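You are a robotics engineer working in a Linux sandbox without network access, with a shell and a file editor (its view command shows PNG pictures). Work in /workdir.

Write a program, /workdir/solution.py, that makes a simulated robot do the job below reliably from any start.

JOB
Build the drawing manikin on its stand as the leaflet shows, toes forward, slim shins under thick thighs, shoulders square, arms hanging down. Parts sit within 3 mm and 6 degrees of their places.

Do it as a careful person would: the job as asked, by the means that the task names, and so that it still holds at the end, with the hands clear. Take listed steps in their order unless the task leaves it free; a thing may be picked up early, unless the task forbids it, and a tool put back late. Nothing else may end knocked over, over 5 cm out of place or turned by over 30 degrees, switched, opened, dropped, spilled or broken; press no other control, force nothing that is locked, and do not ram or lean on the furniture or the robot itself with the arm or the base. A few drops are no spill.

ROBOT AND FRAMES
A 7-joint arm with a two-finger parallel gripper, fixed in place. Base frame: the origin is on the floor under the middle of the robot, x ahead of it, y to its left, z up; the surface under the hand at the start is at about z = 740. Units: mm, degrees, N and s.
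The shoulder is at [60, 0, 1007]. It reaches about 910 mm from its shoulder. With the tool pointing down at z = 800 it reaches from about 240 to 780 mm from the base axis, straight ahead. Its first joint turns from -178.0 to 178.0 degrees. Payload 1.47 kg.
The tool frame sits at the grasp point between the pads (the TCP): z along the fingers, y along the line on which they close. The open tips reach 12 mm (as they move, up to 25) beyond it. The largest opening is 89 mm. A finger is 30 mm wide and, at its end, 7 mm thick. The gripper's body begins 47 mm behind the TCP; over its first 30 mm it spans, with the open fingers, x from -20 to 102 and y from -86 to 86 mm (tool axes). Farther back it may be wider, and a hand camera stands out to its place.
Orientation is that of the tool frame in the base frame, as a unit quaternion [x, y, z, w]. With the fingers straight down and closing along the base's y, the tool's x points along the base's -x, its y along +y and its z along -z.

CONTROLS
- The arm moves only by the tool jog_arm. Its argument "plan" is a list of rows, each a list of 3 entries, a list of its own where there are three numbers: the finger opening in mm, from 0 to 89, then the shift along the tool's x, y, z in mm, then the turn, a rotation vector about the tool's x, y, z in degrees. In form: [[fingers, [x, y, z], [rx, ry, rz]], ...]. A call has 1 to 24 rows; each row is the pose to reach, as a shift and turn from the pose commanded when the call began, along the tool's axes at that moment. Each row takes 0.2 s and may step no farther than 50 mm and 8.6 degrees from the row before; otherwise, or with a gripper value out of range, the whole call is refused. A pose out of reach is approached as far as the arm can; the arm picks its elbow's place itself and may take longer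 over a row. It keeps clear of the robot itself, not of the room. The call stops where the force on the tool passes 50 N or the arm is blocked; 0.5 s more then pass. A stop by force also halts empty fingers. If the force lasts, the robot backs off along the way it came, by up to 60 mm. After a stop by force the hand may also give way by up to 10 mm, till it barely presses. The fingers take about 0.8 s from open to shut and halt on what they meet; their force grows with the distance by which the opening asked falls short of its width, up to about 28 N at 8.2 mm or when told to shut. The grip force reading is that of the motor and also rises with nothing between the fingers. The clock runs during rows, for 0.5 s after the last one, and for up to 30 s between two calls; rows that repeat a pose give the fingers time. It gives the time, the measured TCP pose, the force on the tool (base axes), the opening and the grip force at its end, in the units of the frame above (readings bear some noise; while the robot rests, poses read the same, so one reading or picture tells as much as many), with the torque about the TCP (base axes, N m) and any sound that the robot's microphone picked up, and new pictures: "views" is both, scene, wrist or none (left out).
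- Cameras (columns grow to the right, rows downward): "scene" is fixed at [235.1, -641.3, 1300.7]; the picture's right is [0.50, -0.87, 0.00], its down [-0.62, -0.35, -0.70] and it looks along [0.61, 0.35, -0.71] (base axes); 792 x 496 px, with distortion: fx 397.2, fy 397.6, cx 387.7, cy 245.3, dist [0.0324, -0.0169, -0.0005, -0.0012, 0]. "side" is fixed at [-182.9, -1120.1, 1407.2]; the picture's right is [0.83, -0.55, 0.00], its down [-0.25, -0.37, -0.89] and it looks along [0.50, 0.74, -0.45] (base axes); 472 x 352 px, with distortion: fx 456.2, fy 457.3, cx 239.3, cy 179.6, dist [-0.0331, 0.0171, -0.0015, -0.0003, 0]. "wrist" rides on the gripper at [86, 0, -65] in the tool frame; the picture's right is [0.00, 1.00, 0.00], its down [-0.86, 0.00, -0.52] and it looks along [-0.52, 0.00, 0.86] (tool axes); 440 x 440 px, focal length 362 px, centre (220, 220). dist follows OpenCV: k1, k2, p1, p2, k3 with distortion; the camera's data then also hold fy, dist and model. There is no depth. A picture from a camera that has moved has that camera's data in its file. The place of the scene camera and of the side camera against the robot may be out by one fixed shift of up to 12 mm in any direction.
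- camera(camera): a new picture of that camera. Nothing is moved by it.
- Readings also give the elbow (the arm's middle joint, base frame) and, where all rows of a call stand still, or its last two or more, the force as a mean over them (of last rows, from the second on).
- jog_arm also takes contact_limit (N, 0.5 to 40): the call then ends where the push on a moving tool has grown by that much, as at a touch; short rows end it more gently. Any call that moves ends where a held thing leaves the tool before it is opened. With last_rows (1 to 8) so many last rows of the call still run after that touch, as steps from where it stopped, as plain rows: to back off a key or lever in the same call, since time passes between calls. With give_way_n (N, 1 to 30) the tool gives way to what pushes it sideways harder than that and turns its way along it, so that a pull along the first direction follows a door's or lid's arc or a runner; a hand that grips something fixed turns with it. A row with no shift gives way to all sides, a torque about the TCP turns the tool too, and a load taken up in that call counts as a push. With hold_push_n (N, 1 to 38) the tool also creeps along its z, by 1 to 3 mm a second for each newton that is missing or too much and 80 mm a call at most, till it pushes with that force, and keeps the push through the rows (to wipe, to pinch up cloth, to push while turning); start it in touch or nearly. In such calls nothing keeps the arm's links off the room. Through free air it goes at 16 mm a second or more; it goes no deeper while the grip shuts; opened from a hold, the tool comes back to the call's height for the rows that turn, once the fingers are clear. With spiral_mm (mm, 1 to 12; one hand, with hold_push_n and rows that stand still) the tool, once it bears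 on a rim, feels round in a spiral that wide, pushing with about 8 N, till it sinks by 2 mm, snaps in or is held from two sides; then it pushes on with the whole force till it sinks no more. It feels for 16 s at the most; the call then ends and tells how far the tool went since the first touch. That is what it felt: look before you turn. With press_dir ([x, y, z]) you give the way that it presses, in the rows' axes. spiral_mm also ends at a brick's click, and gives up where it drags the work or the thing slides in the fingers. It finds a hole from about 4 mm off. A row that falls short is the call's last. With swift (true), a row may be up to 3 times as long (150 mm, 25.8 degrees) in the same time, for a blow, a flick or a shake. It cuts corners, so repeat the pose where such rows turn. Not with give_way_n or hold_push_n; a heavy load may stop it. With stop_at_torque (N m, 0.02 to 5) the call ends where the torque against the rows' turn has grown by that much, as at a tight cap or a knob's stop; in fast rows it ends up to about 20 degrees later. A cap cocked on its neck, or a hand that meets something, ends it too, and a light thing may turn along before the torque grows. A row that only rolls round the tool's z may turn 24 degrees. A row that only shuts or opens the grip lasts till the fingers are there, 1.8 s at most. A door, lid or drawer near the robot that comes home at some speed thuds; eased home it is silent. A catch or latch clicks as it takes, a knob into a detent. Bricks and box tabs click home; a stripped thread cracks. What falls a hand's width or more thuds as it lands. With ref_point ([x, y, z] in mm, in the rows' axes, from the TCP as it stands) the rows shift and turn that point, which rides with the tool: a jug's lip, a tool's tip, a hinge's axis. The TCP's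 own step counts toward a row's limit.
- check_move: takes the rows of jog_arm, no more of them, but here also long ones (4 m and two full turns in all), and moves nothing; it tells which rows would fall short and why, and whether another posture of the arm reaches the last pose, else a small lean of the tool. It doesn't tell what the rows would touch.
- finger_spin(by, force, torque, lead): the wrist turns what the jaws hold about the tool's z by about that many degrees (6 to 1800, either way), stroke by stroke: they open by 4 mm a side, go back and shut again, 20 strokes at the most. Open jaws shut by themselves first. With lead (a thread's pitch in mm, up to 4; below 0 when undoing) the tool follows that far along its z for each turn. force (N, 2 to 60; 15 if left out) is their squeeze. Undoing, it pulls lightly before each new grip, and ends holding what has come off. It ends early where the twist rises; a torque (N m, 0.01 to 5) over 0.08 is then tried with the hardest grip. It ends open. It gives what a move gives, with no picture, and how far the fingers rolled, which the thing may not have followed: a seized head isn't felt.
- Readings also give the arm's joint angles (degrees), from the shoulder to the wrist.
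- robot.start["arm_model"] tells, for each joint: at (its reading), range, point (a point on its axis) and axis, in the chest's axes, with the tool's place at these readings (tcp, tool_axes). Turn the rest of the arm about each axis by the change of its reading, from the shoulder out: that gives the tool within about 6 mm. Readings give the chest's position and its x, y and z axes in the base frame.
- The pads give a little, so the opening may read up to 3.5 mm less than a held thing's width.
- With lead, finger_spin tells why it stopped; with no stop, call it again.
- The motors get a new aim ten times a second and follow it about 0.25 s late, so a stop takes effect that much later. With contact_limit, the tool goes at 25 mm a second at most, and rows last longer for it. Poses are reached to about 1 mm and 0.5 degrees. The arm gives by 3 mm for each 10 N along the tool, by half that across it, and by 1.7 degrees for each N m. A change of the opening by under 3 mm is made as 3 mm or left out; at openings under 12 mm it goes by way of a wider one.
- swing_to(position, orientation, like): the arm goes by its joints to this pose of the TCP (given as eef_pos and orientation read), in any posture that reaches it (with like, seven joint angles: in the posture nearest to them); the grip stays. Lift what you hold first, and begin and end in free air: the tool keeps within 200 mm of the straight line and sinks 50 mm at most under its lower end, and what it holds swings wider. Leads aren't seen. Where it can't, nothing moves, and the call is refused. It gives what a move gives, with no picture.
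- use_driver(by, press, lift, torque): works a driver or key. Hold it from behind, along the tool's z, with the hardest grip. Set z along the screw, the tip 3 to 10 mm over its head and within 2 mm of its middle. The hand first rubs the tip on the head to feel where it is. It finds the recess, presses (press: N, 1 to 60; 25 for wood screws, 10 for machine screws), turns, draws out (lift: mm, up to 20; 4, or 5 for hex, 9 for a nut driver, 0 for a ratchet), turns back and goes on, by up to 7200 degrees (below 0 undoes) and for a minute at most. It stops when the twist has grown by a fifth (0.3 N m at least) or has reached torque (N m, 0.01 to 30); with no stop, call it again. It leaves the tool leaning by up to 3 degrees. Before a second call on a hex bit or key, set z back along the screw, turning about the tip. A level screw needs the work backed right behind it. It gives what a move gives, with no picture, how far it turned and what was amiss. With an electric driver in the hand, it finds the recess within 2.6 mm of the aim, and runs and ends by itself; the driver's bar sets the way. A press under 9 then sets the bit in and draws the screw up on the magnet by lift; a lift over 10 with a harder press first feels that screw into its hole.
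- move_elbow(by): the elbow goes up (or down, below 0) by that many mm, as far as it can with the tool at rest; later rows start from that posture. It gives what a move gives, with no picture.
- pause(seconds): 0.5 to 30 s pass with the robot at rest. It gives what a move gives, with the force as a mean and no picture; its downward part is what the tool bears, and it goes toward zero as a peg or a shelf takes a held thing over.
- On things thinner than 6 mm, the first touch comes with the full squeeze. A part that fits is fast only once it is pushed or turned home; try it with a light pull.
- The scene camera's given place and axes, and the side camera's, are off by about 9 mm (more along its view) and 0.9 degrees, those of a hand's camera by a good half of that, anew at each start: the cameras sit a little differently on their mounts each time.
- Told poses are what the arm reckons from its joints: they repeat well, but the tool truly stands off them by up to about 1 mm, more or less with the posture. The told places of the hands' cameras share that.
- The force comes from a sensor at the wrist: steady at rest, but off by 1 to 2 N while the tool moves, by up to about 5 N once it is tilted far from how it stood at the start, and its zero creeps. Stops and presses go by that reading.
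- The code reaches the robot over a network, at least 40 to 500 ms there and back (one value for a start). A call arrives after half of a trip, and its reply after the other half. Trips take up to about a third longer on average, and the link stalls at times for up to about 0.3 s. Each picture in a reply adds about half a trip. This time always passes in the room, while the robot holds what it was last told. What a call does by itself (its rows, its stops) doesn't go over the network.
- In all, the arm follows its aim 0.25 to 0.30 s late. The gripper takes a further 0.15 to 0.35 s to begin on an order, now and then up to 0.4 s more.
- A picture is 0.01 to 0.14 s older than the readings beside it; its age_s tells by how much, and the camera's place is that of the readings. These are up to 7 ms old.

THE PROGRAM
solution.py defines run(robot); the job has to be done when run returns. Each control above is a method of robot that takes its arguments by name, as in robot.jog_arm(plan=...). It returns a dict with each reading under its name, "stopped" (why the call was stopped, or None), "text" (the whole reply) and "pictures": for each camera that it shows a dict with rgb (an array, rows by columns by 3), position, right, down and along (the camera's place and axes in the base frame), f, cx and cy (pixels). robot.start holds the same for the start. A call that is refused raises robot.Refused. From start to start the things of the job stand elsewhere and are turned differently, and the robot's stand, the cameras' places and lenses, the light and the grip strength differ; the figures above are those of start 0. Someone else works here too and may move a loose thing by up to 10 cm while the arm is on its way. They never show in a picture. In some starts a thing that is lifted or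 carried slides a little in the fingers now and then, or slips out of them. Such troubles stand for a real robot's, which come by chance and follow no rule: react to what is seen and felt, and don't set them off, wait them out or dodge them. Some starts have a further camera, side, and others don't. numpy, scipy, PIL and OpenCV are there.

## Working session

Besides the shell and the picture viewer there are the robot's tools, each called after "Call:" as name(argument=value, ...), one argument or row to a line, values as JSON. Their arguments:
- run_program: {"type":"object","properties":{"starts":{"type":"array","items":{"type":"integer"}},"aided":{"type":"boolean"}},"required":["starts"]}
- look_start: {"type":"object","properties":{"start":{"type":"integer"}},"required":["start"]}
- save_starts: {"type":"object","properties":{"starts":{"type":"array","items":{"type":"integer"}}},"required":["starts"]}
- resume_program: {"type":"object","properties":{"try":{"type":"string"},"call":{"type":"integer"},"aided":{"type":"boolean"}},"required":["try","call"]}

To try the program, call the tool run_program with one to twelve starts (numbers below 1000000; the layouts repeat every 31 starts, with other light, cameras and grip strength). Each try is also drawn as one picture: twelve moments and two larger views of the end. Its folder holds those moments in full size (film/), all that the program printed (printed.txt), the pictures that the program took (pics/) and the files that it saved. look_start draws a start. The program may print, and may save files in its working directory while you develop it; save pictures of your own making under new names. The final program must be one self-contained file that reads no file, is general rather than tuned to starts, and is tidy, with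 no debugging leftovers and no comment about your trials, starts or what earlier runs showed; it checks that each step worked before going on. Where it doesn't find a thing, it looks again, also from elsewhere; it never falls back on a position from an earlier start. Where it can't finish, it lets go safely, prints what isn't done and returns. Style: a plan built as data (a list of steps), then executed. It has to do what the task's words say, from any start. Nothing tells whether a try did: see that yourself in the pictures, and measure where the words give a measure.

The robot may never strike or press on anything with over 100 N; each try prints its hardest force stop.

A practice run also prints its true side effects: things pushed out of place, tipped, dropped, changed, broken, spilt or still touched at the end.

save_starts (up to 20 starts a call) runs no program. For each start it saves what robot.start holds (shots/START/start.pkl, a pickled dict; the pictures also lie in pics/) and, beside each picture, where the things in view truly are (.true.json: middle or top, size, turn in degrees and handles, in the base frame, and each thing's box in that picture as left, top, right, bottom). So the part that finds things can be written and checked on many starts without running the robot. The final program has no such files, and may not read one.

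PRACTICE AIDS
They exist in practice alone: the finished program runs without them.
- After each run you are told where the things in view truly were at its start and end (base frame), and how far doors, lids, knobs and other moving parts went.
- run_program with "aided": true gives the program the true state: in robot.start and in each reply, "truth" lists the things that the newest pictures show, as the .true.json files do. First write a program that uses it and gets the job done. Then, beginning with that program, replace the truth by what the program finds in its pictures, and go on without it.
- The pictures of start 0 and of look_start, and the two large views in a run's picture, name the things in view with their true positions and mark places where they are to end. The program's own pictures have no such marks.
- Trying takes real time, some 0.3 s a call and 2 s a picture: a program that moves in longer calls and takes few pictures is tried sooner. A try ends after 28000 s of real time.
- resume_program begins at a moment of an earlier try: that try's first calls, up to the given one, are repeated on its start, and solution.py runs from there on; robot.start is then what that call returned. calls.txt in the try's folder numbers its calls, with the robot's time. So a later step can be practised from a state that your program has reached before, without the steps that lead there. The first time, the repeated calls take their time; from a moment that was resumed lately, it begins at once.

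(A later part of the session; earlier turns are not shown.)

```bash
cd /workdir/dev; wc -l src/*.py; cat src/1_shapes.py
```

```text
  279 src/1_shapes.py
  302 src/2_motion.py
  403 src/3_eye.py
  191 src/4_grasps.py
  221 src/5_scout.py
  342 src/6_builder.py
 1738 total
"""Builds the drawing manikin on its stand.

Every part is found by fitting its outline to pictures of the wrist camera, on the
board and again in the fingers. PLAN lists the leaflet's steps; run() executes them.
Units are mm, degrees and N; a pose is a 4 x 4 matrix.
"""
from collections import Counter, namedtuple
from functools import cache
from itertools import permutations, product

import cv2
import numpy as np
from numpy.linalg import inv, norm
from scipy.ndimage import gaussian_filter1d
from scipy.sparse.csgraph import dijkstra
from scipy.spatial import ConvexHull, KDTree
from scipy.spatial.distance import cdist
from scipy.spatial.transform import Rotation

# ------------------------------------------------------------------------------- plan

# A place is x, y, z and a turn in the figure's frame: x along the stand's pins, toes
# towards -y, z up from the board. "on" names the pins' owners, "depth" is the pins' length.
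Step = namedtuple("Step", "name action part place on depth", defaults=(None, None, (), 0))

PLAN = [
    Step("free hand", "free_hand"),
    Step("overview", "take_stock"),
    Step("stand", "set_stand"),
    Step("left foot", "stack", "foot", (20, 0, 20, 0), ["stand"], 30),
    Step("right foot", "stack", "foot", (-20, 0, 20, 0), ["stand"], 30),
    Step("left shin", "stack", "shin", (20, 0, 36, 0), ["stand"], 14),
    Step("right shin", "stack", "shin", (-20, 0, 36, 0), ["stand"], 14),
    Step("left thigh", "stack", "thigh", (20, 0, 106, 0), ["left shin"], 14),
    Step("right thigh", "stack", "thigh", (-20, 0, 106, 0), ["right shin"], 14),
    Step("hips", "stack", "hips", (0, 0, 184, 0), ["left thigh", "right thigh"], 14),
    Step("waist ball", "stack", "waist ball", (0, 0, 218, 0), ["hips"], 34),
    Step("chest", "stack", "chest", (0, 0, 238, 0), ["hips"], 14),
    Step("head", "stack", "head", (0, 0, 300, 0), ["chest"], 14),
    Step("left arm", "hang", "arm", (40.7, 0, 158.3, 0), ["chest"], 17),
    Step("right arm", "hang", "arm", (-40.7, 0, 158.3, 180), ["chest"], 17),
    Step("last look", "inspect"),
]
TRIES = 6

TABLE_Z = 740.0
BOARD_SIZE = np.array([880.0, 320.0])
BOARD_THICKNESS = 9.0
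STAND_TOP = 20.0
CLEAR = 100.0   # no loose part is taller; the hand travels above this height


class Trouble(Exception):
    """A step did not work out; it may be tried again."""


# --------------------------------------------------------------------------- geometry

X, Y, Z = np.eye(3)
RANDOM = np.random.default_rng(0)


def unit(v):
    return v / norm(v, axis=-1, keepdims=True)


def shift(*offset):
    offset = np.asarray(offset[0] if len(offset) == 1 else offset, float)
    pose = np.tile(np.eye(4), offset.shape[:-1] + (1, 1))
    pose[..., :3, 3] = offset
    return pose


def turn(vector):
    vector = np.asarray(vector, float)
    pose = np.tile(np.eye(4), vector.shape[:-1] + (1, 1))
    pose[..., :3, :3] = Rotation.from_rotvec(vector, degrees=True).as_matrix()
    return pose


def motion(change):
    return shift(change[:3]) @ turn(change[3:])


def turn_vector(pose):
    return Rotation.from_matrix(pose[..., :3, :3]).as_rotvec(degrees=True)


def turn_between(a, b):
    """The shortest turn that takes direction a to direction b."""
    axis = np.cross(a, b)
    if norm(axis) < 1e-9:
        return turn(X * (0 if a @ b > 0 else 180))
    return turn(unit(axis) * np.degrees(np.arctan2(norm(axis), a @ b)))


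def angle(a, b):
    return np.degrees(np.arccos(np.clip((unit(a) * unit(b)).sum(-1), -1, 1)))


def heading(v):
    return np.degrees(np.arctan2(v[..., 1], v[..., 0]))


def wrap(degrees, period=360):
    return (degrees + period / 2) % period - period / 2


def origin(pose):
    return pose[..., :3, 3]


def axis(pose, index):
    return pose[..., :3, index]


def carry(pose, points):
    if np.ndim(points) == 1:
        return pose[..., :3, :3] @ points + origin(pose)
    return points @ np.swapaxes(pose[..., :3, :3], -1, -2) + pose[..., None, :3, 3]


def about(frame, change):
    """A change given in the axes of a frame, as a change in the base frame."""
    return frame @ change @ inv(frame)


def level(pose):
    """The pose turned upright about its origin."""
    return about(shift(origin(pose)), turn_between(axis(pose, 2), Z)) @ pose


def placed(step):
    """The pose that the step's part is to have in the figure's frame."""
    return shift(step.place[:3]) @ turn(Z * step.place[3])


def thinned(points, spacing):
    return points[np.unique(np.round(points / spacing), axis=0, return_index=True)[1]]


# ------------------------------------------------------------------------------ parts

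WOOD, WALNUT, STEEL, HOLE = range(4)
CIRCLE = np.array([(np.cos(a), np.sin(a), 0) for a in np.arange(32) * np.pi / 16])

# A grip: the point to hold, the closing directions (degrees from the part's x), the
# width there, how far the finger tips should pass the point, a cost, how far the fingers
# may be pitched about their closing line, and how far aside from the point they may be.
Grip = namedtuple("Grip", "point directions width bite cost pitches asides",
                  defaults=(0, range(-105, 106, 15), (0, 9, -9)))
ALL_ROUND = tuple(range(0, 360, 15))


def lathe(profile, depth=1.0, material=WOOD, place=np.eye(4)):
    """Convex slices of a turned body; the profile lists heights and radii."""
    rings = [carry(place, CIRCLE * (r, r * depth, 0) + z * Z) for z, r in profile]
    return [(np.vstack(pair), material) for pair in zip(rings, rings[1:])]


def pin(root, tip, radius=2.95, place=np.eye(4)):
    return lathe([(root, radius), (tip - 1.8, radius), (tip, radius - 1.1)], 1, STEEL, place)


def skin(points):
    """Points spread over the surface of a convex piece."""
    triangles = points[ConvexHull(points).simplices]
    areas = norm(np.cross(*(triangles[:, 1:] - triangles[:, :1]).transpose(1, 0, 2)), axis=1)
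    chosen = RANDOM.choice(triangles, int(areas.sum() / 12), p=areas / areas.sum())
    return (chosen * RANDOM.dirichlet((1, 1, 1), len(chosen))[..., None]).sum(1)


def hole(centre, outward):
    return [(carry(shift(centre) @ turn_between(Z, outward), CIRCLE * 3.05), outward)]


class Shape:
    """A part as convex pieces in its own frame, z up from its foot.

    rests: roughly the directions that can point up while it lies or stands on a flat top.
    turns: the turns about its z that leave it the same.
    """

    def __init__(self, name, pieces, grips, rests, turns=ALL_ROUND, holes=()):
        self.name, self.pieces, self.grips, self.holes = name, pieces, grips, holes
        self.turns, self.round = turns, turns == ALL_ROUND
        self.points = np.vstack([points for points, _ in pieces])
        solids = [points for points, material in pieces if material in (WOOD, WALNUT)]
        volumes = [ConvexHull(points).volume for points in solids]
        self.volume = sum(volumes)
        self.centre = np.average([p.mean(0) for p in solids], axis=0, weights=volumes)
        self.cloud = thinned(np.vstack([self.points] + [skin(points) for points, _ in pieces]), 4)
        self.box = np.array([[self.points.min(0), self.points.max(0)]])
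        spread = RANDOM.uniform(*self.box[0], (1500, 3))
        faces = [ConvexHull(points).equations for points in solids]
        inside = np.any([(spread @ f[:, :3].T + f[:, 3]).max(1) < 0 for f in faces], axis=0)
        self.core = spread[inside][:120]
        self.tips = [points[32:].mean(0) for points, material in pieces if material == STEEL][1::2]
        faces = -ConvexHull(self.points).equations[:, :3]
        self.rests = [faces[np.argmax(faces @ rest)] for rest in rests]

    def resting(self, up, yaw, x, y, floor):
        """The pose in which the part rests with its centre over x, y."""
        pose = turn(Z * yaw) @ turn_between(up, Z)
        centre = pose[:3, :3] @ self.centre
        return shift(x - centre[0], y - centre[1], floor - (self.points @ up).min()) @ pose


FOOT = np.array([(6.5, 11.4, 0), (9.3, 4.7, 0), (10.1, -23.5, 0), (5.4, -35.2, 0),
                 (6.6, 11.9, 11.6), (9.1, 7.2, 13.8), (9.4, -10.2, 12.6), (10.5, -23.7, 8.3),
                 (4.9, -35, 4.2), (6.3, 8.1, 16), (6.8, 5.8, 16), (7.7, -7.5, 16)])
SHOULDER = np.array([31.4, 0, 47.0])    # the hole in the chest
ARM_PIN = np.array([-27.0, 0, 127.0])   # the tip of an arm's pin
ELBOW = np.array([0, 0, 73.0])          # where the fingers fit between arm and waist

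SHAPES = {shape.name: shape for shape in [
    Shape("stand",
          lathe([(0, 52.6), (3.4, 57.7), (12.2, 58.1), (20, 52.2)], material=WALNUT)
          + pin(20, 50, place=shift(20, 0, 0)) + pin(20, 50, place=shift(-20, 0, 0)),
          [Grip((0, 0, 38), (0, 180), 46, 13)], [Z], turns=(0, 180)),
    Shape("foot", [(np.vstack([FOOT, FOOT * (-1, 1, 1)]), WOOD)],
          [Grip((0, 9, 6), (0, 180), 19.7, 3, pitches=range(-30, 31, 15), asides=[0]),
           Grip((0, 0, 6), (0, 180), 20.4, 3, cost=35, asides=[0]),
           Grip((0, -10, 7), (0, 180), 21, 4, cost=60),
           Grip((0, -11.5, 3), (90, 270), 47, 4, cost=70)],
          [Z, X, -X, -Z], turns=(0,), holes=hole((0, 0, 16), Z) + hole((0, 0, 0), -Z)),
    Shape("shin",
          lathe([(0, 6.85), (3.4, 7.95), (44.6, 10.95), (49.3, 10.45), (57.3, 7.85), (62.8, 9.7),
                 (66.9, 9.1), (70, 6.9)]) + pin(70, 84),
          [Grip((0, 0, 46), ALL_ROUND, 22, 10)], [Z, (1, 0, 0.07)]),
    Shape("thigh",
          lathe([(0, 8.85), (3.55, 10), (49.9, 14.2), (54.1, 13.65), (61.9, 10.1), (68.7, 12.4),
                 (74.2, 11.6), (78, 8.9)]) + pin(78, 92),
          [Grip((0, 0, 51), ALL_ROUND, 28.5, 10)], [Z, (1, 0, 0.09)]),
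    Shape("hips",
          lathe([(0, 30.6), (2.3, 33.8), (4, 35.1), (19.4, 32.7), (34, 23.4)], 0.586) + pin(34, 68),
          [Grip((0, 0, 9), (90, 270), 40, 6), Grip((0, 0, 19), (90, 270), 39, 5, cost=30),
           Grip((0, 0, 8), (0, 180), 69, 5, cost=40)],
          [Z, (0, 1, -0.1)], turns=(0, 180)),
    Shape("waist ball", lathe([(0, 10.7), (4.9, 15.35), (14.6, 15.5), (20, 11.2)]),
          [Grip((0, 0, 10), ALL_ROUND, 31, 7)], [Z, X],
          holes=hole((0, 0, 20), Z) + hole((0, 0, 0), -Z)),
    Shape("chest",
          lathe([(0, 19.6), (2.4, 22.5), (10, 25.3), (35.6, 31.6), (40.7, 31.8), (53.7, 31.45),
                 (62, 20.4)], 0.648) + pin(62, 76),
          [Grip((0, 0, 44), (90, 270), 40.5, 16), Grip((0, 0, 44), (0, 180), 63, 12, cost=40)],
          [Z, (0, 1, 0.16)], turns=(0, 180),
          holes=hole(SHOULDER, X) + hole(SHOULDER * (-1, 1, 1), -X)),
    Shape("head",
          lathe([(0, 8), (9.8, 7.6), (15.9, 11.9), (31.6, 15.85), (36.7, 15.9), (44.9, 13.85),
                 (47.6, 12.1), (53, 5.3)]),
          [Grip((0, 0, 34), ALL_ROUND, 32, 10)], [Z, (1, 0, 0.25)]),
    Shape("arm",
          lathe([(0, 2.2), (6, 6.75), (15.4, 7.25), (24, 5.2), (55.1, 8.35), (59.3, 8.15),
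                 (67.8, 6.2), (72.9, 7.5), (78.2, 6.6), (107.5, 9.45), (117.8, 7.65),
                 (125.1, 10.2), (128, 10.2), (132.9, 8.65), (136.5, 3.1)])
          + pin(9.5, -ARM_PIN[0], 2.6, shift(0, 0, ARM_PIN[2]) @ turn(-90 * Y)),
          [Grip(ELBOW, (15, 165), 16.5, 5, pitches=range(60, 121, 15))],
          [(0.26, 1, 0.03), (0.26, -1, 0.03)], turns=(0,)),
]}


class Thing:
    """A part and its pose; home is its pose in the figure's frame once it is mounted."""

    def __init__(self, shape, pose):
        self.shape, self.pose, self.home = shape, pose, None
        self.match = self.marks = self.support = 0

    def point(self, local):
        return carry(self.pose, local)

    def centre(self):
        return self.point(self.shape.centre)

    def up(self):
        """The direction in the part's own frame that points up."""
        return self.pose[2, :3]
```

```bash
cd /workdir/dev; cat src/2_motion.py
```

```text
# ----------------------------------------------------------------------------- motion

DOWN = turn(180 * Y)    # the fingers straight down


def finger_tip(opening):
    """How far the finger tips reach beyond the TCP."""
    return np.sqrt(55 ** 2 - (opening / 2 - 9) ** 2) - 30


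def gripper_boxes(opening):
    """Low and high corners of the gripper's parts on the tool's +y side, fingers first."""
    half, tip = opening / 2, finger_tip(opening)
    return np.array([
        [(-15, half, tip - 42), (15, half + 7, tip)],
        [(-9, half + 7, tip - 45), (9, half + 13, tip - 9)],
        [(-10, half + 2, tip - 60), (10, half + 27, tip - 35)],
        [(-12, half / 2 + 8, -95), (12, 54 + 0.77 * half, tip - 49)],
        [(-22, 0, -75), (22, 47, -45)],
        [(-58, 0, -128), (-30, 25, -72)],
        [(35, 0, -133), (93, 11, -72)],
        [(65, 0, -98), (107, 19, -49)],
        [(-42, 0, -160), (42, 56, -72)]])


def corners(boxes):
    return np.vstack([list(product(*box.T)) for box in boxes])


def folded(points):
    """Points in the tool's frame, mirrored to its +y side."""
    return np.where([0, 1, 0], np.abs(points), points)


def box_distance(points, boxes):
    """The least distance between any of the points and any of the boxes."""
    points, (low, high) = points.T.copy()[:, None], boxes.transpose(1, 2, 0)[..., None]
    beyond = np.maximum(low - points, points - high)
    return (norm(np.maximum(beyond, 0), axis=0) + np.minimum(beyond.max(0), 0)).min(initial=99)


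class Reach:
    """The arm's kinematics. Its postures keep the elbow upright, the third joint at 0."""

    FREE = [0, 1, 3, 4, 5]
    WRISTS = [(0, 70), (80, 80), (-80, 80), (0, -50)]

    def __init__(self, start):
        model = start["arm_model"]
        chest, tool = shift(start["chest position"]), shift(model["tcp"])
        chest[:3, :3] = np.transpose(start["chest axes"])
        tool[:3, :3] = Rotation.from_matrix(np.transpose(model["tool_axes"])).as_matrix()
        self.at, self.limits = np.array(model["at"]), np.array(model["range"]) + (7, -7)
        self.points = carry(chest, np.array(model["point"]))
        self.axes = unit(np.array(model["axis"])) @ chest[:3, :3].T
        self.tool, self.shoulder = chest @ tool, self.points[0]

    def forward(self, joints):
        """The tool's poses, and the joints' points and axes, for rows of joint angles."""
        link, points, axes = np.eye(4), [], []
        for point, direction, change in zip(self.points, self.axes, (joints - self.at).T):
            link = link @ shift(point) @ turn(np.outer(change, direction)) @ shift(-point)
            points.append(carry(link, point))
            axes.append(link[:, :3, :3] @ direction)
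        return link @ self.tool, np.stack(points, 1), np.stack(axes, 1)

    def near(self, poses, seeds):
        """The joint angles for the poses nearest to the seeds; NaN where there are none."""
        joints = np.nan_to_num(np.broadcast_to(seeds, (len(poses), 7)), nan=30.0)
        for _ in range(25):
            tool, points, axes = self.forward(joints)
            tcp, along = origin(tool), axis(tool, 2)
            miss = np.hstack([(origin(poses) - tcp) / 300, axis(poses, 2) - along])
            if np.abs(miss).max(initial=0) < 1e-4:
                break
            rates = np.concatenate([np.cross(axes, tcp[:, None] - points) / 300,
                                    np.cross(axes, along[:, None])], 2)[:, self.FREE]
            square = rates @ rates.transpose(0, 2, 1) + 1e-4 * np.eye(5)
            step = np.linalg.solve(square, rates @ miss[..., None])[..., 0]
            step /= np.maximum(1, np.abs(step).max(1, keepdims=True) / 0.4)
            joints[:, self.FREE] += np.degrees(step)
            joints = np.clip(joints, *self.limits.T)
        joints[:, 6] = wrap(joints[:, 6] + turn_vector(inv(tool) @ poses)[:, 2])
        good = ((np.abs(miss).max(1) < 1e-3) & (np.abs(joints[:, 6]) < self.limits[6, 1])
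                & (norm(points[:, 5] - self.shoulder, axis=1) < 635))
        return np.where(good[:, None] & np.isfinite(seeds), joints, np.nan)

    def solve(self, poses):
        joints = np.full((len(poses), 7), np.nan)
        wrists = origin(poses) - 200 * axis(poses, 2) - self.shoulder
        for roll, pitch in self.WRISTS:
            left = np.isnan(joints[:, 0]) & (norm(wrists, axis=1) < 750)
            if left.any():
                seeds = np.tile([0.0, 0, 0, 120, roll, pitch, 0], (left.sum(), 1))
                seeds[:, 0] = heading(wrists[left])
                joints[left] = self.near(poses[left], seeds)
        return joints

    def follow(self, poses, joints):
        """Like near, for a short straight move: no joint may have to jump."""
        result = self.near(poses, joints)
        return np.where((np.abs(result - joints).max(1) < 45)[:, None], result, np.nan)

    def strain(self, joints):
        """A cost for a joint near its limit, a straight elbow, a straight or flipped wrist."""
        margins = np.hstack([joints - self.limits[:, 0], self.limits[:, 1] - joints,
                             np.abs(joints[:, 3:4]) - 25, np.abs(joints[:, 5:6]) - 5])
        return np.maximum(15 - margins, 0).sum(1) + 20 * (joints[:, 5] < 0)


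class Room:
    """What is known of the surroundings, and how much space a pose leaves."""

    def __init__(self, reach):
        self.reach, self.things, self.studs = reach, [], np.empty((0, 3))
        self.board = self.leaflet = self.fixed = self.stand = None
        self.column = np.vstack([CIRCLE * 75 + reach.shoulder + z * Z for z in range(-270, 80, 20)])

    def set_board(self, board):
        """The board's y points away from the robot; the leaflet leans behind it."""
        along, up = np.mgrid[-270:271:15, 0:271:15].reshape(2, -1)
        behind = np.maximum(208 - 0.17 * np.abs(along), 180) + 0.36 * up
        self.leaflet = carry(board, np.column_stack([along, behind, up - BOARD_THICKNESS]))
        self.board, self.fixed = board, np.vstack([self.leaflet, self.column])

    def beyond_board(self, points):
        return (np.abs(carry(inv(self.board), points)[..., :2]) - BOARD_SIZE / 2).max(-1)

    def floor(self, points):
        """The height of the table, the board or the stand under the points."""
        height = origin(self.board)[2] - BOARD_THICKNESS * (self.beyond_board(points) > 2)
        if self.stand is None:
            return height
        return height + STAND_TOP * (norm((points - origin(self.stand.pose))[..., :2], axis=-1) < 53)

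    def obstacles(self, but=()):
        clouds = [carry(thing.pose, thing.shape.cloud) for thing in self.things if thing not in but]
        return np.vstack([self.fixed, self.studs] + clouds)

    def gripper_space(self, poses, opening, obstacles, load=None):
        """The gap between the obstacles and the gripper with its load (thing, pose in it)."""
        boxes, space = gripper_boxes(opening), np.empty(len(poses))
        for i, distances in enumerate(cdist(carry(poses, -60 * Z), obstacles)):
            local = carry(inv(poses[i]), obstacles[distances < (210 if load else 160)])
            space[i] = box_distance(folded(local), boxes)
            if load:
                space[i] = min(space[i], box_distance(carry(inv(load[1]), local), load[0].shape.box))
        return space

    def floor_space(self, poses, opening, load=None):
        points = corners(gripper_boxes(opening))
        points = [points, points * (1, -1, 1)]
        if load:
            points.append(carry(load[1], load[0].shape.cloud[::4]))
        points = carry(poses, np.vstack(points))
        return (points[..., 2] - self.floor(points)).min(1)

    def arm_space(self, joints, obstacles):
        """The gap around the wrist and the forearm, taken as a chain of balls."""
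        tool, points, _ = self.reach.forward(joints)
        elbow, wrist, flange = points[:, 3], points[:, 5], origin(tool) - 175 * axis(tool, 2)
        hub = flange - 75 * axis(tool, 2)
        balls = [(flange, 48), ((flange + hub) / 2, 52), (hub, 58), (wrist, 65)]
        balls += [(wrist + (elbow - wrist) * t, 65) for t in (0.2, 0.4, 0.6, 0.8, 1)]
        centres, radii = np.stack([c for c, _ in balls], 1), np.array([r for _, r in balls])
        gaps = KDTree(obstacles).query(centres)[0]
        return (np.minimum(gaps, centres[..., 2] - origin(self.board)[2]) - radii).min(1)

    def space(self, joints, opening, obstacles, load=None):
        """The least gap in each posture; far below zero where there is no posture."""
        space, known = np.full(len(joints), -99.0), np.isfinite(joints[:, 0])
        if known.any():
            poses = self.reach.forward(joints[known])[0]
            space[known] = np.min([self.gripper_space(poses, opening, obstacles, load),
                                   self.floor_space(poses, opening, load),
                                   self.arm_space(joints[known], obstacles)], axis=0)
        return space

    def route(self, start, goal, opening, load=None):
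        """Postures from start to goal that free straight moves of the joints connect."""
        obstacles = thinned(self.obstacles(but=load[:1] if load else ()), 8)
        ends = np.array([start, goal])
        end_poses = self.reach.forward(ends)[0]
        end_space = self.space(ends, opening, obstacles, load)
        lowest = min(CLEAR, *self.floor_space(end_poses, opening, load)) - 15

        def free(joints):
            poses = self.reach.forward(joints)[0]
            away = norm(origin(poses)[:, None] - origin(end_poses), axis=2)
            needed = np.minimum(25, (end_space - 2 + 0.15 * away).min(1))
            return ((self.space(joints, opening, obstacles, load) > needed)
                    & (self.floor_space(poses, opening, load) > lowest))

        def clear(a, b):
            return free(np.linspace(a, b, 3 + int(np.abs(b - a) @ (.7, .7, .5, .6, .3, .4, .15))))

        if clear(start, goal).all():
            return [start, goal]
        nodes = [self.reach.near(shift(lift * Z - back * axis(end_poses, 2)) @ end_poses, ends)
                 for lift in (0, 60, 140, 240) for back in (0, 60, 140) if lift or back]
        nodes.append(start + (goal - start) * RANDOM.uniform(0, 1, (160, 1))
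                     + RANDOM.normal((0, -15, 0, 0, 0, 0, 0), (20, 20, 0, 25, 10, 25, 0), (160, 7)))
        nodes = np.clip(np.vstack(nodes), *self.reach.limits.T)
        nodes = nodes[np.isfinite(nodes[:, 0])]
        nodes = np.vstack([ends, nodes[free(nodes)]])
        lengths = 15 + norm((nodes[:, None] - nodes) * (1, 1, 1, 1, .5, .7, .2), axis=2)
        lengths[0, 1], checked = np.inf, set()
        for _ in range(400):
            before, path = dijkstra(lengths, indices=0, return_predecessors=True)[1], [1]
            if before[1] < 0:
                break
            while path[0]:
                path.insert(0, before[path[0]])
            for a, b in zip(path, path[1:]):
                if (a, b) not in checked and not clear(nodes[a], nodes[b]).all():
                    lengths[a, b] = np.inf
                    break
                checked.add((a, b))
            else:
                return list(nodes[path])
        raise Trouble("there is no free way for the arm")


class Hand:
    """The robot's moves. aim is the pose last commanded, pose the one measured.

    load is the part in the fingers with its pose in the tool's frame; gripped is that
    pose as it was when the fingers closed.
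    """

    def __init__(self, robot, room):
        self.robot, self.room, self.load, self.gripped = robot, room, None, None
        self.aim = self.pose = self.joints = self.width = None
        self._read(robot.start)
        self.opening = min(self.width, 89.0)

    def _read(self, reply):
        """Takes in the readings; tells whether the move fell short of the aim."""
        before, self.width = self.width, reply["gripper_width"]
        self.joints, self.pose = np.array(reply["joint angles"]), shift(reply["eef_pos"])
        self.pose[:3, :3] = Rotation.from_quat(reply["orientation"]).as_matrix()
        short = self.aim is None or reply["stopped"] or norm(origin(self.aim - self.pose)) > 4
        if short:
            self.aim = self.pose
        if self.load:
            self.load[0].pose = self.pose @ self.load[1]
            if self.width < before - 5:
                raise Trouble(f"the {self.load[0].shape.name} slipped in the fingers")
        return bool(short)

    def glide(self, goal, step=30.0, touch=None):
        """Moves straight to the goal; tells whether a touch or a stop ended the move."""
        options = {"contact_limit": touch} if touch else {}
        while True:
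            change = inv(self.aim) @ goal
            change = np.concatenate([origin(change), turn_vector(change)])
            count = int(max(norm(change[:3]) / step, norm(change[3:]) / 6)) + 1
            rows = np.outer(np.arange(1, min(count, 24) + 1) / count, change)
            plan = [[float(self.opening), row[:3].tolist(), row[3:].tolist()] for row in rows]
            reply = self.robot.jog_arm(plan=plan, **options)
            self.aim = self.aim @ motion(rows[-1])
            short = self._read(reply)
            if short or count <= 24:
                return short

    def move(self, goal, step=30.0, touch=None):
        if self.glide(goal, step, touch):
            raise Trouble("the hand was stopped on its way")

    def grip(self, opening):
        self.opening = opening
        self.glide(self.aim)

    def rest(self):
        self._read(self.robot.pause(seconds=0.5))

    def travel(self, joints):
        """Goes through free air to a posture."""
        route = self.room.route(self.joints, joints, self.width, self.load)
        for a, b in zip(route, route[1:]):
            count = int(np.max(np.abs(b - a) / (55, 35, 35, 35, 55, 45, 170))) + 1
            for posture in np.linspace(a, b, count + 1)[1:]:
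                self.swing(posture)

    def swing(self, joints):
        """Goes straight to a posture; in two halves if the robot finds no way at once."""
        goal = self.room.reach.forward(joints[None])[0][0]
        orientation = Rotation.from_matrix(goal[:3, :3]).as_quat()
        try:
            reply = self.robot.swing_to(position=origin(goal).tolist(),
                                        orientation=orientation.tolist(), like=joints.tolist())
        except self.robot.Refused as refusal:
            note("refused", self.joints, joints)  #D
            if np.abs(joints - self.joints).max() < 12:
                raise Trouble(f"a move was refused: {refusal}") from None
            self.swing((self.joints + joints) / 2)
            return self.swing(joints)
        self.aim = goal
        if self._read(reply):
            raise Trouble("the arm was stopped on its way")
```

```bash
cd /workdir/dev; cat src/3_eye.py
```

```text
# ----------------------------------------------------------------------------- vision

# Things that move together in a fit, and how far (mm, degrees) they may be off along and
# about the axes of the frame.
Guess = namedtuple("Guess", "things frame spread")
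Outline = namedtuple("Outline", "places pixels normals materials")

WIDE, NEAR, FINE = (16, 12, 8, 5, 3, 2, 2), (8, 5, 3, 2, 2), (3, 2, 2)  # edge searches, px
STANDING = (8, 8, 1e-3, 1e-3, 1e-3, 3)      # the spread of the stand on the board


def chroma(rgb):
    """Red and blue against green, on a log scale that light and shade leave alone."""
    logs = np.log(np.maximum(rgb, 0) + 4)
    return logs[..., ::2] - logs[..., 1:2]


def sample(image, pixels, outside=0.0, method=cv2.INTER_LINEAR):
    if not pixels.size:
        return np.zeros(pixels.shape[:-1] + image.shape[2:])
    return cv2.remap(image, pixels.astype(np.float32), None, method, borderValue=(outside,) * 3)


def grown(mask, pixels):
    size = (2 * pixels + 1,) * 2
    return cv2.dilate(mask.astype(np.uint8), cv2.getStructuringElement(cv2.MORPH_ELLIPSE, size)) > 0


def plane(frame, half_size, spacing):
    """A grid of points in the frame's x-y plane."""
    x, y = (np.arange(-half, half + 1, spacing) for half in half_size)
    return carry(frame, np.stack(np.meshgrid(x, y, 0, indexing="ij"), -1)[:, :, 0])


class View:
    """A picture and its camera. blocked marks the pixels that the hand covers."""

    def __init__(self, picture):
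        self.rgb = picture["rgb"].astype(np.float32)
        self.told = shift(picture["position"])
        axes = np.transpose([picture["right"], picture["down"], picture["along"]])
        self.told[:3, :3] = Rotation.from_matrix(axes).as_matrix()
        self.camera, self.focal = self.told, picture["f"]
        self.middle = np.array([picture["cx"], picture["cy"]]) - 0.5
        self.bend = picture.get("dist", (0, 0))[:2]
        self.chroma = chroma(cv2.blur(self.rgb, (3, 3)))
        self.blocked = np.zeros(self.rgb.shape[:2], bool)

    def project(self, points):
        local = carry(inv(self.camera), points)
        flat = local[..., :2] / np.maximum(local[..., 2:], 5)
        square = np.minimum((flat ** 2).sum(-1, keepdims=True), 2)
        return flat * (1 + self.bend[0] * square + self.bend[1] * square ** 2) * self.focal + self.middle

    def read(self, mask, points):
        """The mask's values at the points; NaN where they are out of sight."""
        values = np.where(self.blocked, np.nan, mask).astype(np.float32)
        return sample(values, self.project(points), np.nan, cv2.INTER_NEAREST)

    def paint(self, pieces):
        mask = np.zeros(self.blocked.shape, np.uint8)
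        for points in pieces:
            points = points[carry(inv(self.camera), points)[:, 2] > 5]
            if len(points):
                hull = cv2.convexHull(np.int32(self.project(points) * 16))
                cv2.fillConvexPoly(mask, hull, 1, shift=4)
        return mask

    def silhouette(self, thing, materials=(WOOD, STEEL)):
        if not self.shows(thing.centre(), -250):
            return np.zeros(self.blocked.shape, np.uint8)
        return self.paint(carry(thing.pose, points)
                          for points, material in thing.shape.pieces if material in materials)

    def shows(self, point, margin=0):
        return (np.abs(self.project(point) - self.middle) < self.middle - margin).all()

    def outline(self, thing, covered):
        """Points along the thing's outline, but for those near the covered pixels."""
        eye = carry(inv(thing.pose), origin(self.camera))
        holes = [(points, HOLE) for points, outward in thing.shape.holes
                 if unit(eye - points[0]) @ outward > 0.25]
        parts, fences = [], []
        for points, material in thing.shape.pieces + holes:
            in_front = material == HOLE or (
                material == STEEL and (points[32] - points[0]) @ (eye - points[0]) > 0)
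            points = carry(thing.pose, points)
            if carry(inv(self.camera), points)[:, 2].min() < 20:
                continue
            pixels = self.project(points)
            ring = cv2.convexHull(pixels.astype(np.float32), returnPoints=False)[:, 0]
            ring = np.append(ring, ring[0])
            sides = np.diff(pixels[ring], axis=0)
            normals = unit(sides[:, ::-1] * (1, -1) + 1e-9)
            ends = np.append(0, np.cumsum(norm(sides, axis=1)))
            steps = np.interp(np.arange(0.3, ends[-1], 3), ends, np.arange(len(ends)))
            side, share = steps.astype(int), steps[:, None] % 1
            places = points[ring[side]] * (1 - share) + points[ring[side + 1]] * share
            labels = np.tile([material, len(parts), in_front], (len(side), 1))
            parts.append(np.hstack([places, normals[side], labels]))
            fences.append((normals, (normals * pixels[ring[:-1]]).sum(1), material))
        table = np.vstack(parts + [np.empty((0, 8))])
        pixels = self.project(table[:, :3])
        keep = sample(np.float32(covered | self.blocked), pixels[None], 1)[0] == 0
        keep &= (np.abs(pixels - self.middle) < self.middle - 6).all(1)
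        for number, (normals, limits, material) in enumerate(fences):
            asked = keep & (table[:, 6] != number) & ((table[:, 7] == 0) | (table[:, 5] == material))
            gaps = [((pixels[asked] + out * table[asked, 3:5]) @ normals.T - limits).max(1)
                    for out in (0.02, 2.5)]
            keep[asked] = np.min(gaps, axis=0) > np.where(table[asked, 5] < material, 2, 0)
        return Outline(table[keep, :3], pixels[keep], table[keep, 3:5], table[keep, 5])

    def across(self, outline, offsets):
        """The colours at these distances outside the outline."""
        pixels = outline.pixels[:, None] + outline.normals[:, None] * np.array(offsets)[:, None]
        return sample(self.rgb, pixels, method=cv2.INTER_CUBIC)

    def rates(self, outline, frame):
        """How far the outline moves outwards for each mm and degree that the frame moves."""
        local = carry(inv(self.camera), outline.places)
        inward = -(outline.normals * local[:, :2]).sum(1) / local[:, 2]
        push = np.column_stack([outline.normals, inward]) * self.focal / local[:, 2:]
        push = push @ self.camera[:3, :3].T
        twist = np.radians(np.cross(outline.places - origin(frame), push))
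        return np.hstack([push @ frame[:3, :3], twist @ frame[:3, :3]])


class Eye:
    """Finds things in the wrist camera's pictures and refines their poses."""

    def __init__(self, hand, start):
        self.hand, self.room = hand, hand.room
        self.told_mount = inv(hand.pose) @ View(start["pictures"]["wrist"]).told
        self.error = np.eye(4)      # how the camera truly sits against its told place
        self.white, self.vividness = np.zeros(2), 1.0

    def mount(self):
        return self.told_mount @ self.error

    def view(self, picture):
        """A view from the hand as it stands, whose readings are truer than the picture's."""
        view = View(picture)
        view.told, view.width = self.hand.pose @ self.told_mount, self.hand.width
        self.adjust(view)
        return view

    def adjust(self, view):
        """Puts the view's camera where it truly sits, and masks the fingers."""
        view.camera, tool = view.told @ self.error, view.told @ inv(self.told_mount)
        fingers = [corners([box]) * (1.15, side, 1)
                   for box in gripper_boxes(view.width)[:3] for side in (1, -1)]
        view.blocked = grown(view.paint(carry(tool, finger) for finger in fingers), 5)

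    # Colours

    def learn_colours(self, views):
        """Takes the table as white and the board's green as the measure of vividness."""
        points = plane(self.room.board, BOARD_SIZE / 2 + 70, 10)
        beyond = self.room.beyond_board(points)
        seen = np.array([[view.read(view.chroma[..., i], points) for i in (0, 1)] for view in views])
        self.white = np.nanmedian(seen[:, :, beyond > 35], axis=(0, 2))
        green = np.nanmedian(seen[:, :, beyond < -30], axis=(0, 2)) - self.white
        self.vividness = np.clip(-green[0] / 0.23, 0.6, 1.6)

    def likeness(self, colours, material):
        """From 0 to 1, how much the colours (as chroma) are those of the material.

        Wood that mirrors the gripper loses its yellow, and counts half.
        """
        red, blue = np.moveaxis((colours - self.white) / self.vividness, -1, 0)
        if material == WOOD:
            return (np.clip((red + 0.05) / 0.13, 0, 1) * np.clip((0.01 - blue) / 0.32, 0.5, 1)
                    * np.clip((0.18 - blue - 1.3 * red) / 0.14, 0, 1))
        if material == STEEL:
            return np.clip((red + 0.2) / 0.12, 0, 1) * np.clip((0.14 - red) / 0.1, 0, 1)
        return np.clip((red + 0.15) / 0.3, 0, 1)

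    def mask(self, view, material):
        alike = self.likeness(view.chroma, material) > {WOOD: 0.68, WALNUT: 0.9, STEEL: 0.5}[material]
        if material == WOOD:
            return alike
        return alike & ~grown(self.mask(view, WOOD), 4 if material == STEEL else 1)

    # Fitting outlines

    def _edges(self, view, outline, reach):
        """How far outside the outline the picture's edge lies; NaN where there is none.

        An edge is the sharpest change of colour that has the material just inside it.
        """
        offsets = np.arange(-reach - 7, reach + 3.1, 0.5)
        colours, rows = view.across(outline, offsets), np.arange(len(outline.pixels))
        tints = np.dstack([chroma(colours), 0.4 * np.log(np.maximum(colours.sum(2), 0) + 30)])
        kinds = outline.materials[:, None]
        inside = np.select([kinds == WOOD, kinds == WALNUT],
                           [self.likeness(tints[..., :2], kind) for kind in (WOOD, WALNUT)], -3 * tints[..., 2])
        drop = np.max([inside[:, start:start - 20] for start in (0, 3, 6, 9)], axis=0) - inside[:, 19:-1]
        drop = np.where(kinds == STEEL, reach <= 5, drop)
        sharpness = norm(gaussian_filter1d(tints, 1.5, axis=1, order=1), axis=2)[:, 14:-6]
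        best = (sharpness * np.clip(drop, 0, 0.5) * np.exp(-0.5 * (offsets[14:-6] / reach) ** 2)).argmax(1)
        found = (drop[rows, best] > 0.35) & (sharpness[rows, best] > 0.018)
        window = colours[rows[:, None], best[:, None] + np.arange(8, 21)]
        inner, outer = window[:, 1:3].mean(1), window[:, -3:-1].mean(1)
        step, shade = inner - outer, unit(outer + 1)
        weight = step - 0.8 * (step * shade).sum(1, keepdims=True) * shade
        share = ((window - outer[:, None]) * weight[:, None]).sum(2)
        share /= (step * weight).sum(1, keepdims=True) + 1e-6
        return np.where(found, offsets[best + 14] - 2.25 + share[:, 2:-2].sum(1) / 2, np.nan)

    def _outlines(self, view, things, others):
        """The things' outlines where no other wood meets them; others counts that wood."""
        things = [thing for thing in things if view.shows(thing.centre(), -100)]
        masks = [view.silhouette(thing) for thing in things]
        for thing, own in zip(things, masks):
            outline = view.outline(thing, grown(others + sum(masks) > own, 4))
            if len(outline.pixels):
                yield thing, outline

    def _others(self, view, things):
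        skipped = list(things) + list(self.hand.load or ())[:1]
        return sum((view.silhouette(thing) for thing in self.room.things if thing not in skipped),
                   np.zeros(view.blocked.shape, np.uint8))

    def fit(self, views, guesses, reaches=NEAR, shake=0.35, calibrate=False):
        """Moves the guessed things so that their outlines meet the edges in the views.

        Each view may be off by shake, and its edges may lie a little inside or outside.
        Sets each thing's match (the share of its outline found), marks (from -1 to 1, how
        well its pins and holes show) and support (all points found less those missed).
        """
        things = list({id(thing): thing for guess in guesses for thing in guess.things}.values())
        others = [self._others(view, things) for view in views]
        spread = np.hstack([np.array([5, 5, 5, 1, 1, 1]) if calibrate else np.full(6, 1e-4)]
                           + [guess.spread for guess in guesses] + [(shake,) * 3 + (0.3,)] * len(views))
        total, first_view = np.zeros(len(spread)), 6 + 6 * len(guesses)
        for reach in reaches:
            square, pull = np.diag(spread ** -2.0), -total / spread ** 2
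            tally = {thing: np.zeros((2, 2)) for thing in things}
            for number, view in enumerate(views):
                own = slice(first_view + 4 * number, first_view + 4 * number + 4)
                view.camera = shift(total[own][:3]) @ view.told @ self.error
                for thing, outline in self._outlines(view, things, others[number]):
                    miss = self._edges(view, outline, reach) - total[own][3]
                    np.add.at(tally[thing], (1 * (outline.materials > WALNUT), 1 * (np.abs(miss) < 1.3)), 1)
                    rates = np.zeros((len(miss), len(spread)))
                    rates[:, :6] = -view.rates(outline, view.camera)
                    rates[:, own] = 1
                    rates[:, own][:, :3] = -view.rates(outline, np.eye(4))[:, :3]
                    for index, guess in enumerate(guesses, 1):
                        if thing in guess.things:
                            rates[:, 6 * index:6 * index + 6] = view.rates(outline, guess.frame)
                    weights = np.nan_to_num(1 / (1 + (miss / (0.3 * reach)) ** 2))
                    square += rates.T * weights @ rates
                    pull += rates.T * weights @ np.nan_to_num(miss)
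            change = np.linalg.solve(square, pull)
            total += change
            self.error = self.error @ motion(change[:6])
            for index, guess in enumerate(guesses, 1):
                for thing in guess.things:
                    thing.pose = about(guess.frame, motion(change[6 * index:][:6])) @ thing.pose
        for view in views:
            view.camera = view.told @ self.error
        for thing, (body, marks) in tally.items():
            thing.match, thing.support = body[1] / max(body.sum(), 20), (body + marks) @ (-1, 1)
            thing.marks = (marks[1] - marks[0]) / (marks.sum() + 10)

    def search(self, views, things, frame, changes):
        """Makes that one of the changes, given in the frame, with which the outlines show most."""
        poses, others = [thing.pose for thing in things], [self._others(view, things) for view in views]

        def contrast(change):
            total = 0
            for thing, pose in zip(things, poses):
                thing.pose = about(frame, change) @ pose
            for view, wood in zip(views, others):
                for _, outline in self._outlines(view, things, wood):
                    inner, outer = view.across(outline, (-2, 2)).transpose(1, 0, 2)
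                    steps = norm(inner - outer, axis=1) / norm(inner + outer + 30, axis=1)
                    total += (np.minimum(steps, 0.25) - 0.06)[outline.materials != WALNUT].sum()
            return total

        contrast(max(changes, key=contrast))

    def filled(self, views, thing):
        """The share of the thing's body that the views show as wood."""
        points = carry(thing.pose, thing.shape.core)
        seen = np.array([view.read(self.mask(view, WOOD), points[None]) for view in views])
        return np.nansum(seen) / max(np.isfinite(seen).sum(), 30)

    def stray_wood(self, view, point, radius):
        """Whether wood that belongs to no known thing shows on the floor round the point."""
        known = grown(self._others(view, []) + view.paint([self.room.leaflet])
                      + view.silhouette(self.room.stand, [WALNUT]), 9)
        stray = ~grown(~self.mask(view, WOOD) | known, 2)
        return np.nansum(view.read(stray, plane(shift(point), (radius, radius), 3))) > 12

    # Finding things

    def find_board(self, views, centre, half_size, spacing, yaws):
        """The board's pose: where a rectangle of its size covers the most green, if any."""
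        votes = 0
        for view in views:
            light = view.rgb.sum(2)
            red, blue = (view.chroma - np.median(view.chroma[light > np.quantile(light, 0.9)], 0)).T
            green = ((red < -0.11) & (blue < 0.03)).T & (light > 60)
            votes += np.nan_to_num(view.read(green * 1.5 - 0.5, plane(centre, half_size, spacing)))
        options = []
        for yaw in yaws:
            points = plane(centre @ turn(Z * yaw), half_size, spacing)
            cells = (carry(inv(centre), points)[..., 1::-1] + half_size[::-1]) / spacing
            size = tuple(int(side // spacing) // 2 * 2 + 1 for side in BOARD_SIZE[::-1])
            cover = cv2.boxFilter(sample(votes, cells), -1, size, borderType=cv2.BORDER_CONSTANT)
            options.append((cover.max(), yaw, points.reshape(-1, 3)[cover.argmax()]))
        cover, yaw, point = max(options, key=lambda option: option[0])
        if cover < 0.2:
            return None
        board = shift(point) @ turn(Z * (heading(axis(centre, 0)) + yaw))
        return board @ turn(Z * (0 if axis(board, 1) @ point > 0 else 180))

    def _solid(self, views, material, points, share):
        """Which of the points that share of the views show in the material."""
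        seen = np.array([view.read(grown(self.mask(view, material), 1), points) for view in views])
        count = np.isfinite(seen).sum(0)
        return (count >= 2) & (np.nansum(seen, 0) > share * count)

    def _patches(self, points, solid, known, gap, least):
        """The connected patches of solid points away from known things, the largest first."""
        if known:
            clouds = KDTree(np.vstack([carry(thing.pose, thing.shape.cloud) for thing in known]))
            solid[solid] = clouds.query(points[solid])[0] > gap
        _, labels, sizes, _ = cv2.connectedComponentsWithStats(np.uint8(solid))
        sizes = sizes[:, cv2.CC_STAT_AREA]
        return [points[labels == n] for n in 1 + np.argsort(-sizes[1:]) if sizes[n] >= least]

    def footprints(self, views, material, known=(), margin=150):
        """The patches just over the floor that the views agree to show in the material."""
        points = plane(self.room.board, BOARD_SIZE / 2 + margin, 2.5)
        points[..., 2] = 10 + (self.room.floor(points) if material == WOOD else points[..., 2])
        share = 0.75 if material == WOOD else 0.55
        solid = np.any([self._solid(views, material, points + up * Z, share) for up in (-3, 4)], 0)
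        return self._patches(points, ~grown(~solid, 1), known, 10, 4)

    def find_studs(self, views):
        """The tops of the small steel studs that stand on the board."""
        points = plane(self.room.board, BOARD_SIZE / 2 - 20, 1.5)
        solid = np.all([self._solid(views, STEEL, points + up * Z, 0.55) for up in (5, 9)], 0)
        patches = self._patches(points, solid, self.room.things, 4, 3)
        tops = [patch.mean(0) + CIRCLE[::4] * 3.5 + 11 * Z for patch in patches if len(patch) < 60]
        return np.reshape(tops, (-1, 3))

    def identify(self, views, point, shapes):
        """The loose part, resting in one of its ways, that looks most like what is at the point."""
        views = [view for view in views if view.shows(point, 10)]
        views = sorted(views, key=lambda view: norm(origin(view.camera) - point))[:6]
        masks = [self.mask(view, WOOD) for view in views]
        options = [list(self._placings(views, masks, point, shape)) for shape in shapes]
        things = []
        for placings in sorted(options, key=lambda placings: -max(p[0] for p in placings))[:5]:
            for _, thing in placings:
                self.fit(views, [self.freedom(thing)])
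                things.append(thing)
            if max(map(self.credit, things)) > 0.88:
                break
        return max(things, key=self.credit)

    def _placings(self, views, masks, point, shape):
        """For each of the shape's rests, where it is best covered by wood, and a score."""
        nudges = plane(np.eye(4), (6, 6), 3).reshape(-1, 1, 3)
        floor = self.room.floor(point)
        for up in shape.rests:
            yaws = (0,) if shape.round and up[2] > 0.9 else range(0, 360, 9)
            poses = np.array([shape.resting(up, yaw, *point[:2], floor) for yaw in yaws])
            cores = carry(poses, shape.core)
            low = np.abs(cores[0, :, 2] - floor - 8) < 7
            moves = (point - cores[:, low].mean(1))[:, None, None] * (1, 1, 0) + nudges
            points = (cores[:, None] + moves).reshape(-1, len(shape.core), 3)
            seen = np.array([view.read(mask, points) for view, mask in zip(views, masks)])
            shares = np.nansum(seen, (0, 2)) / np.maximum(np.isfinite(seen).sum((0, 2)), 1)
            shares = shares.reshape(moves.shape[:2])
            best = shares.max(1).argmax()
            for yaw in {best, (best + len(yaws) // 2) % len(yaws)}:
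                pose = shift(moves[yaw, shares[yaw].argmax(), 0]) @ poses[yaw]
                yield shape.volume ** 0.5 * (5 * shares[yaw].max() - 4), Thing(shape, pose)

    def credit(self, thing):
        """A loose thing's match, less if it floats or lies in an unusual way."""
        points = carry(thing.pose, thing.shape.points)
        gap = (points[:, 2] - self.room.floor(points)).min()
        usual = thing.shape.name == "arm" or thing.up()[2] > 0.8
        return thing.match + 0.1 * thing.marks - 0.03 * max(abs(gap) - 2, 0) - (0 if usual else 0.12)

    def freedom(self, thing):
        """How a loose thing may be off: on the board's edge it may lean as well."""
        if thing is self.room.stand:
            return Guess([thing], thing.pose, STANDING)
        points = carry(thing.pose, thing.shape.points)
        beyond = self.room.beyond_board(points[points[:, 2] < points[:, 2].min() + 12])
        lean = 0.1 if thing.up()[2] > 0.999 else 2
        if beyond.max() > -4 and beyond.min() < 4:
            return Guess([thing], shift(thing.centre()), (8, 8, 4, 10, 10, 20))
        return Guess([thing], shift(thing.centre()), (8, 8, lean / 4, lean, lean, 20))
```

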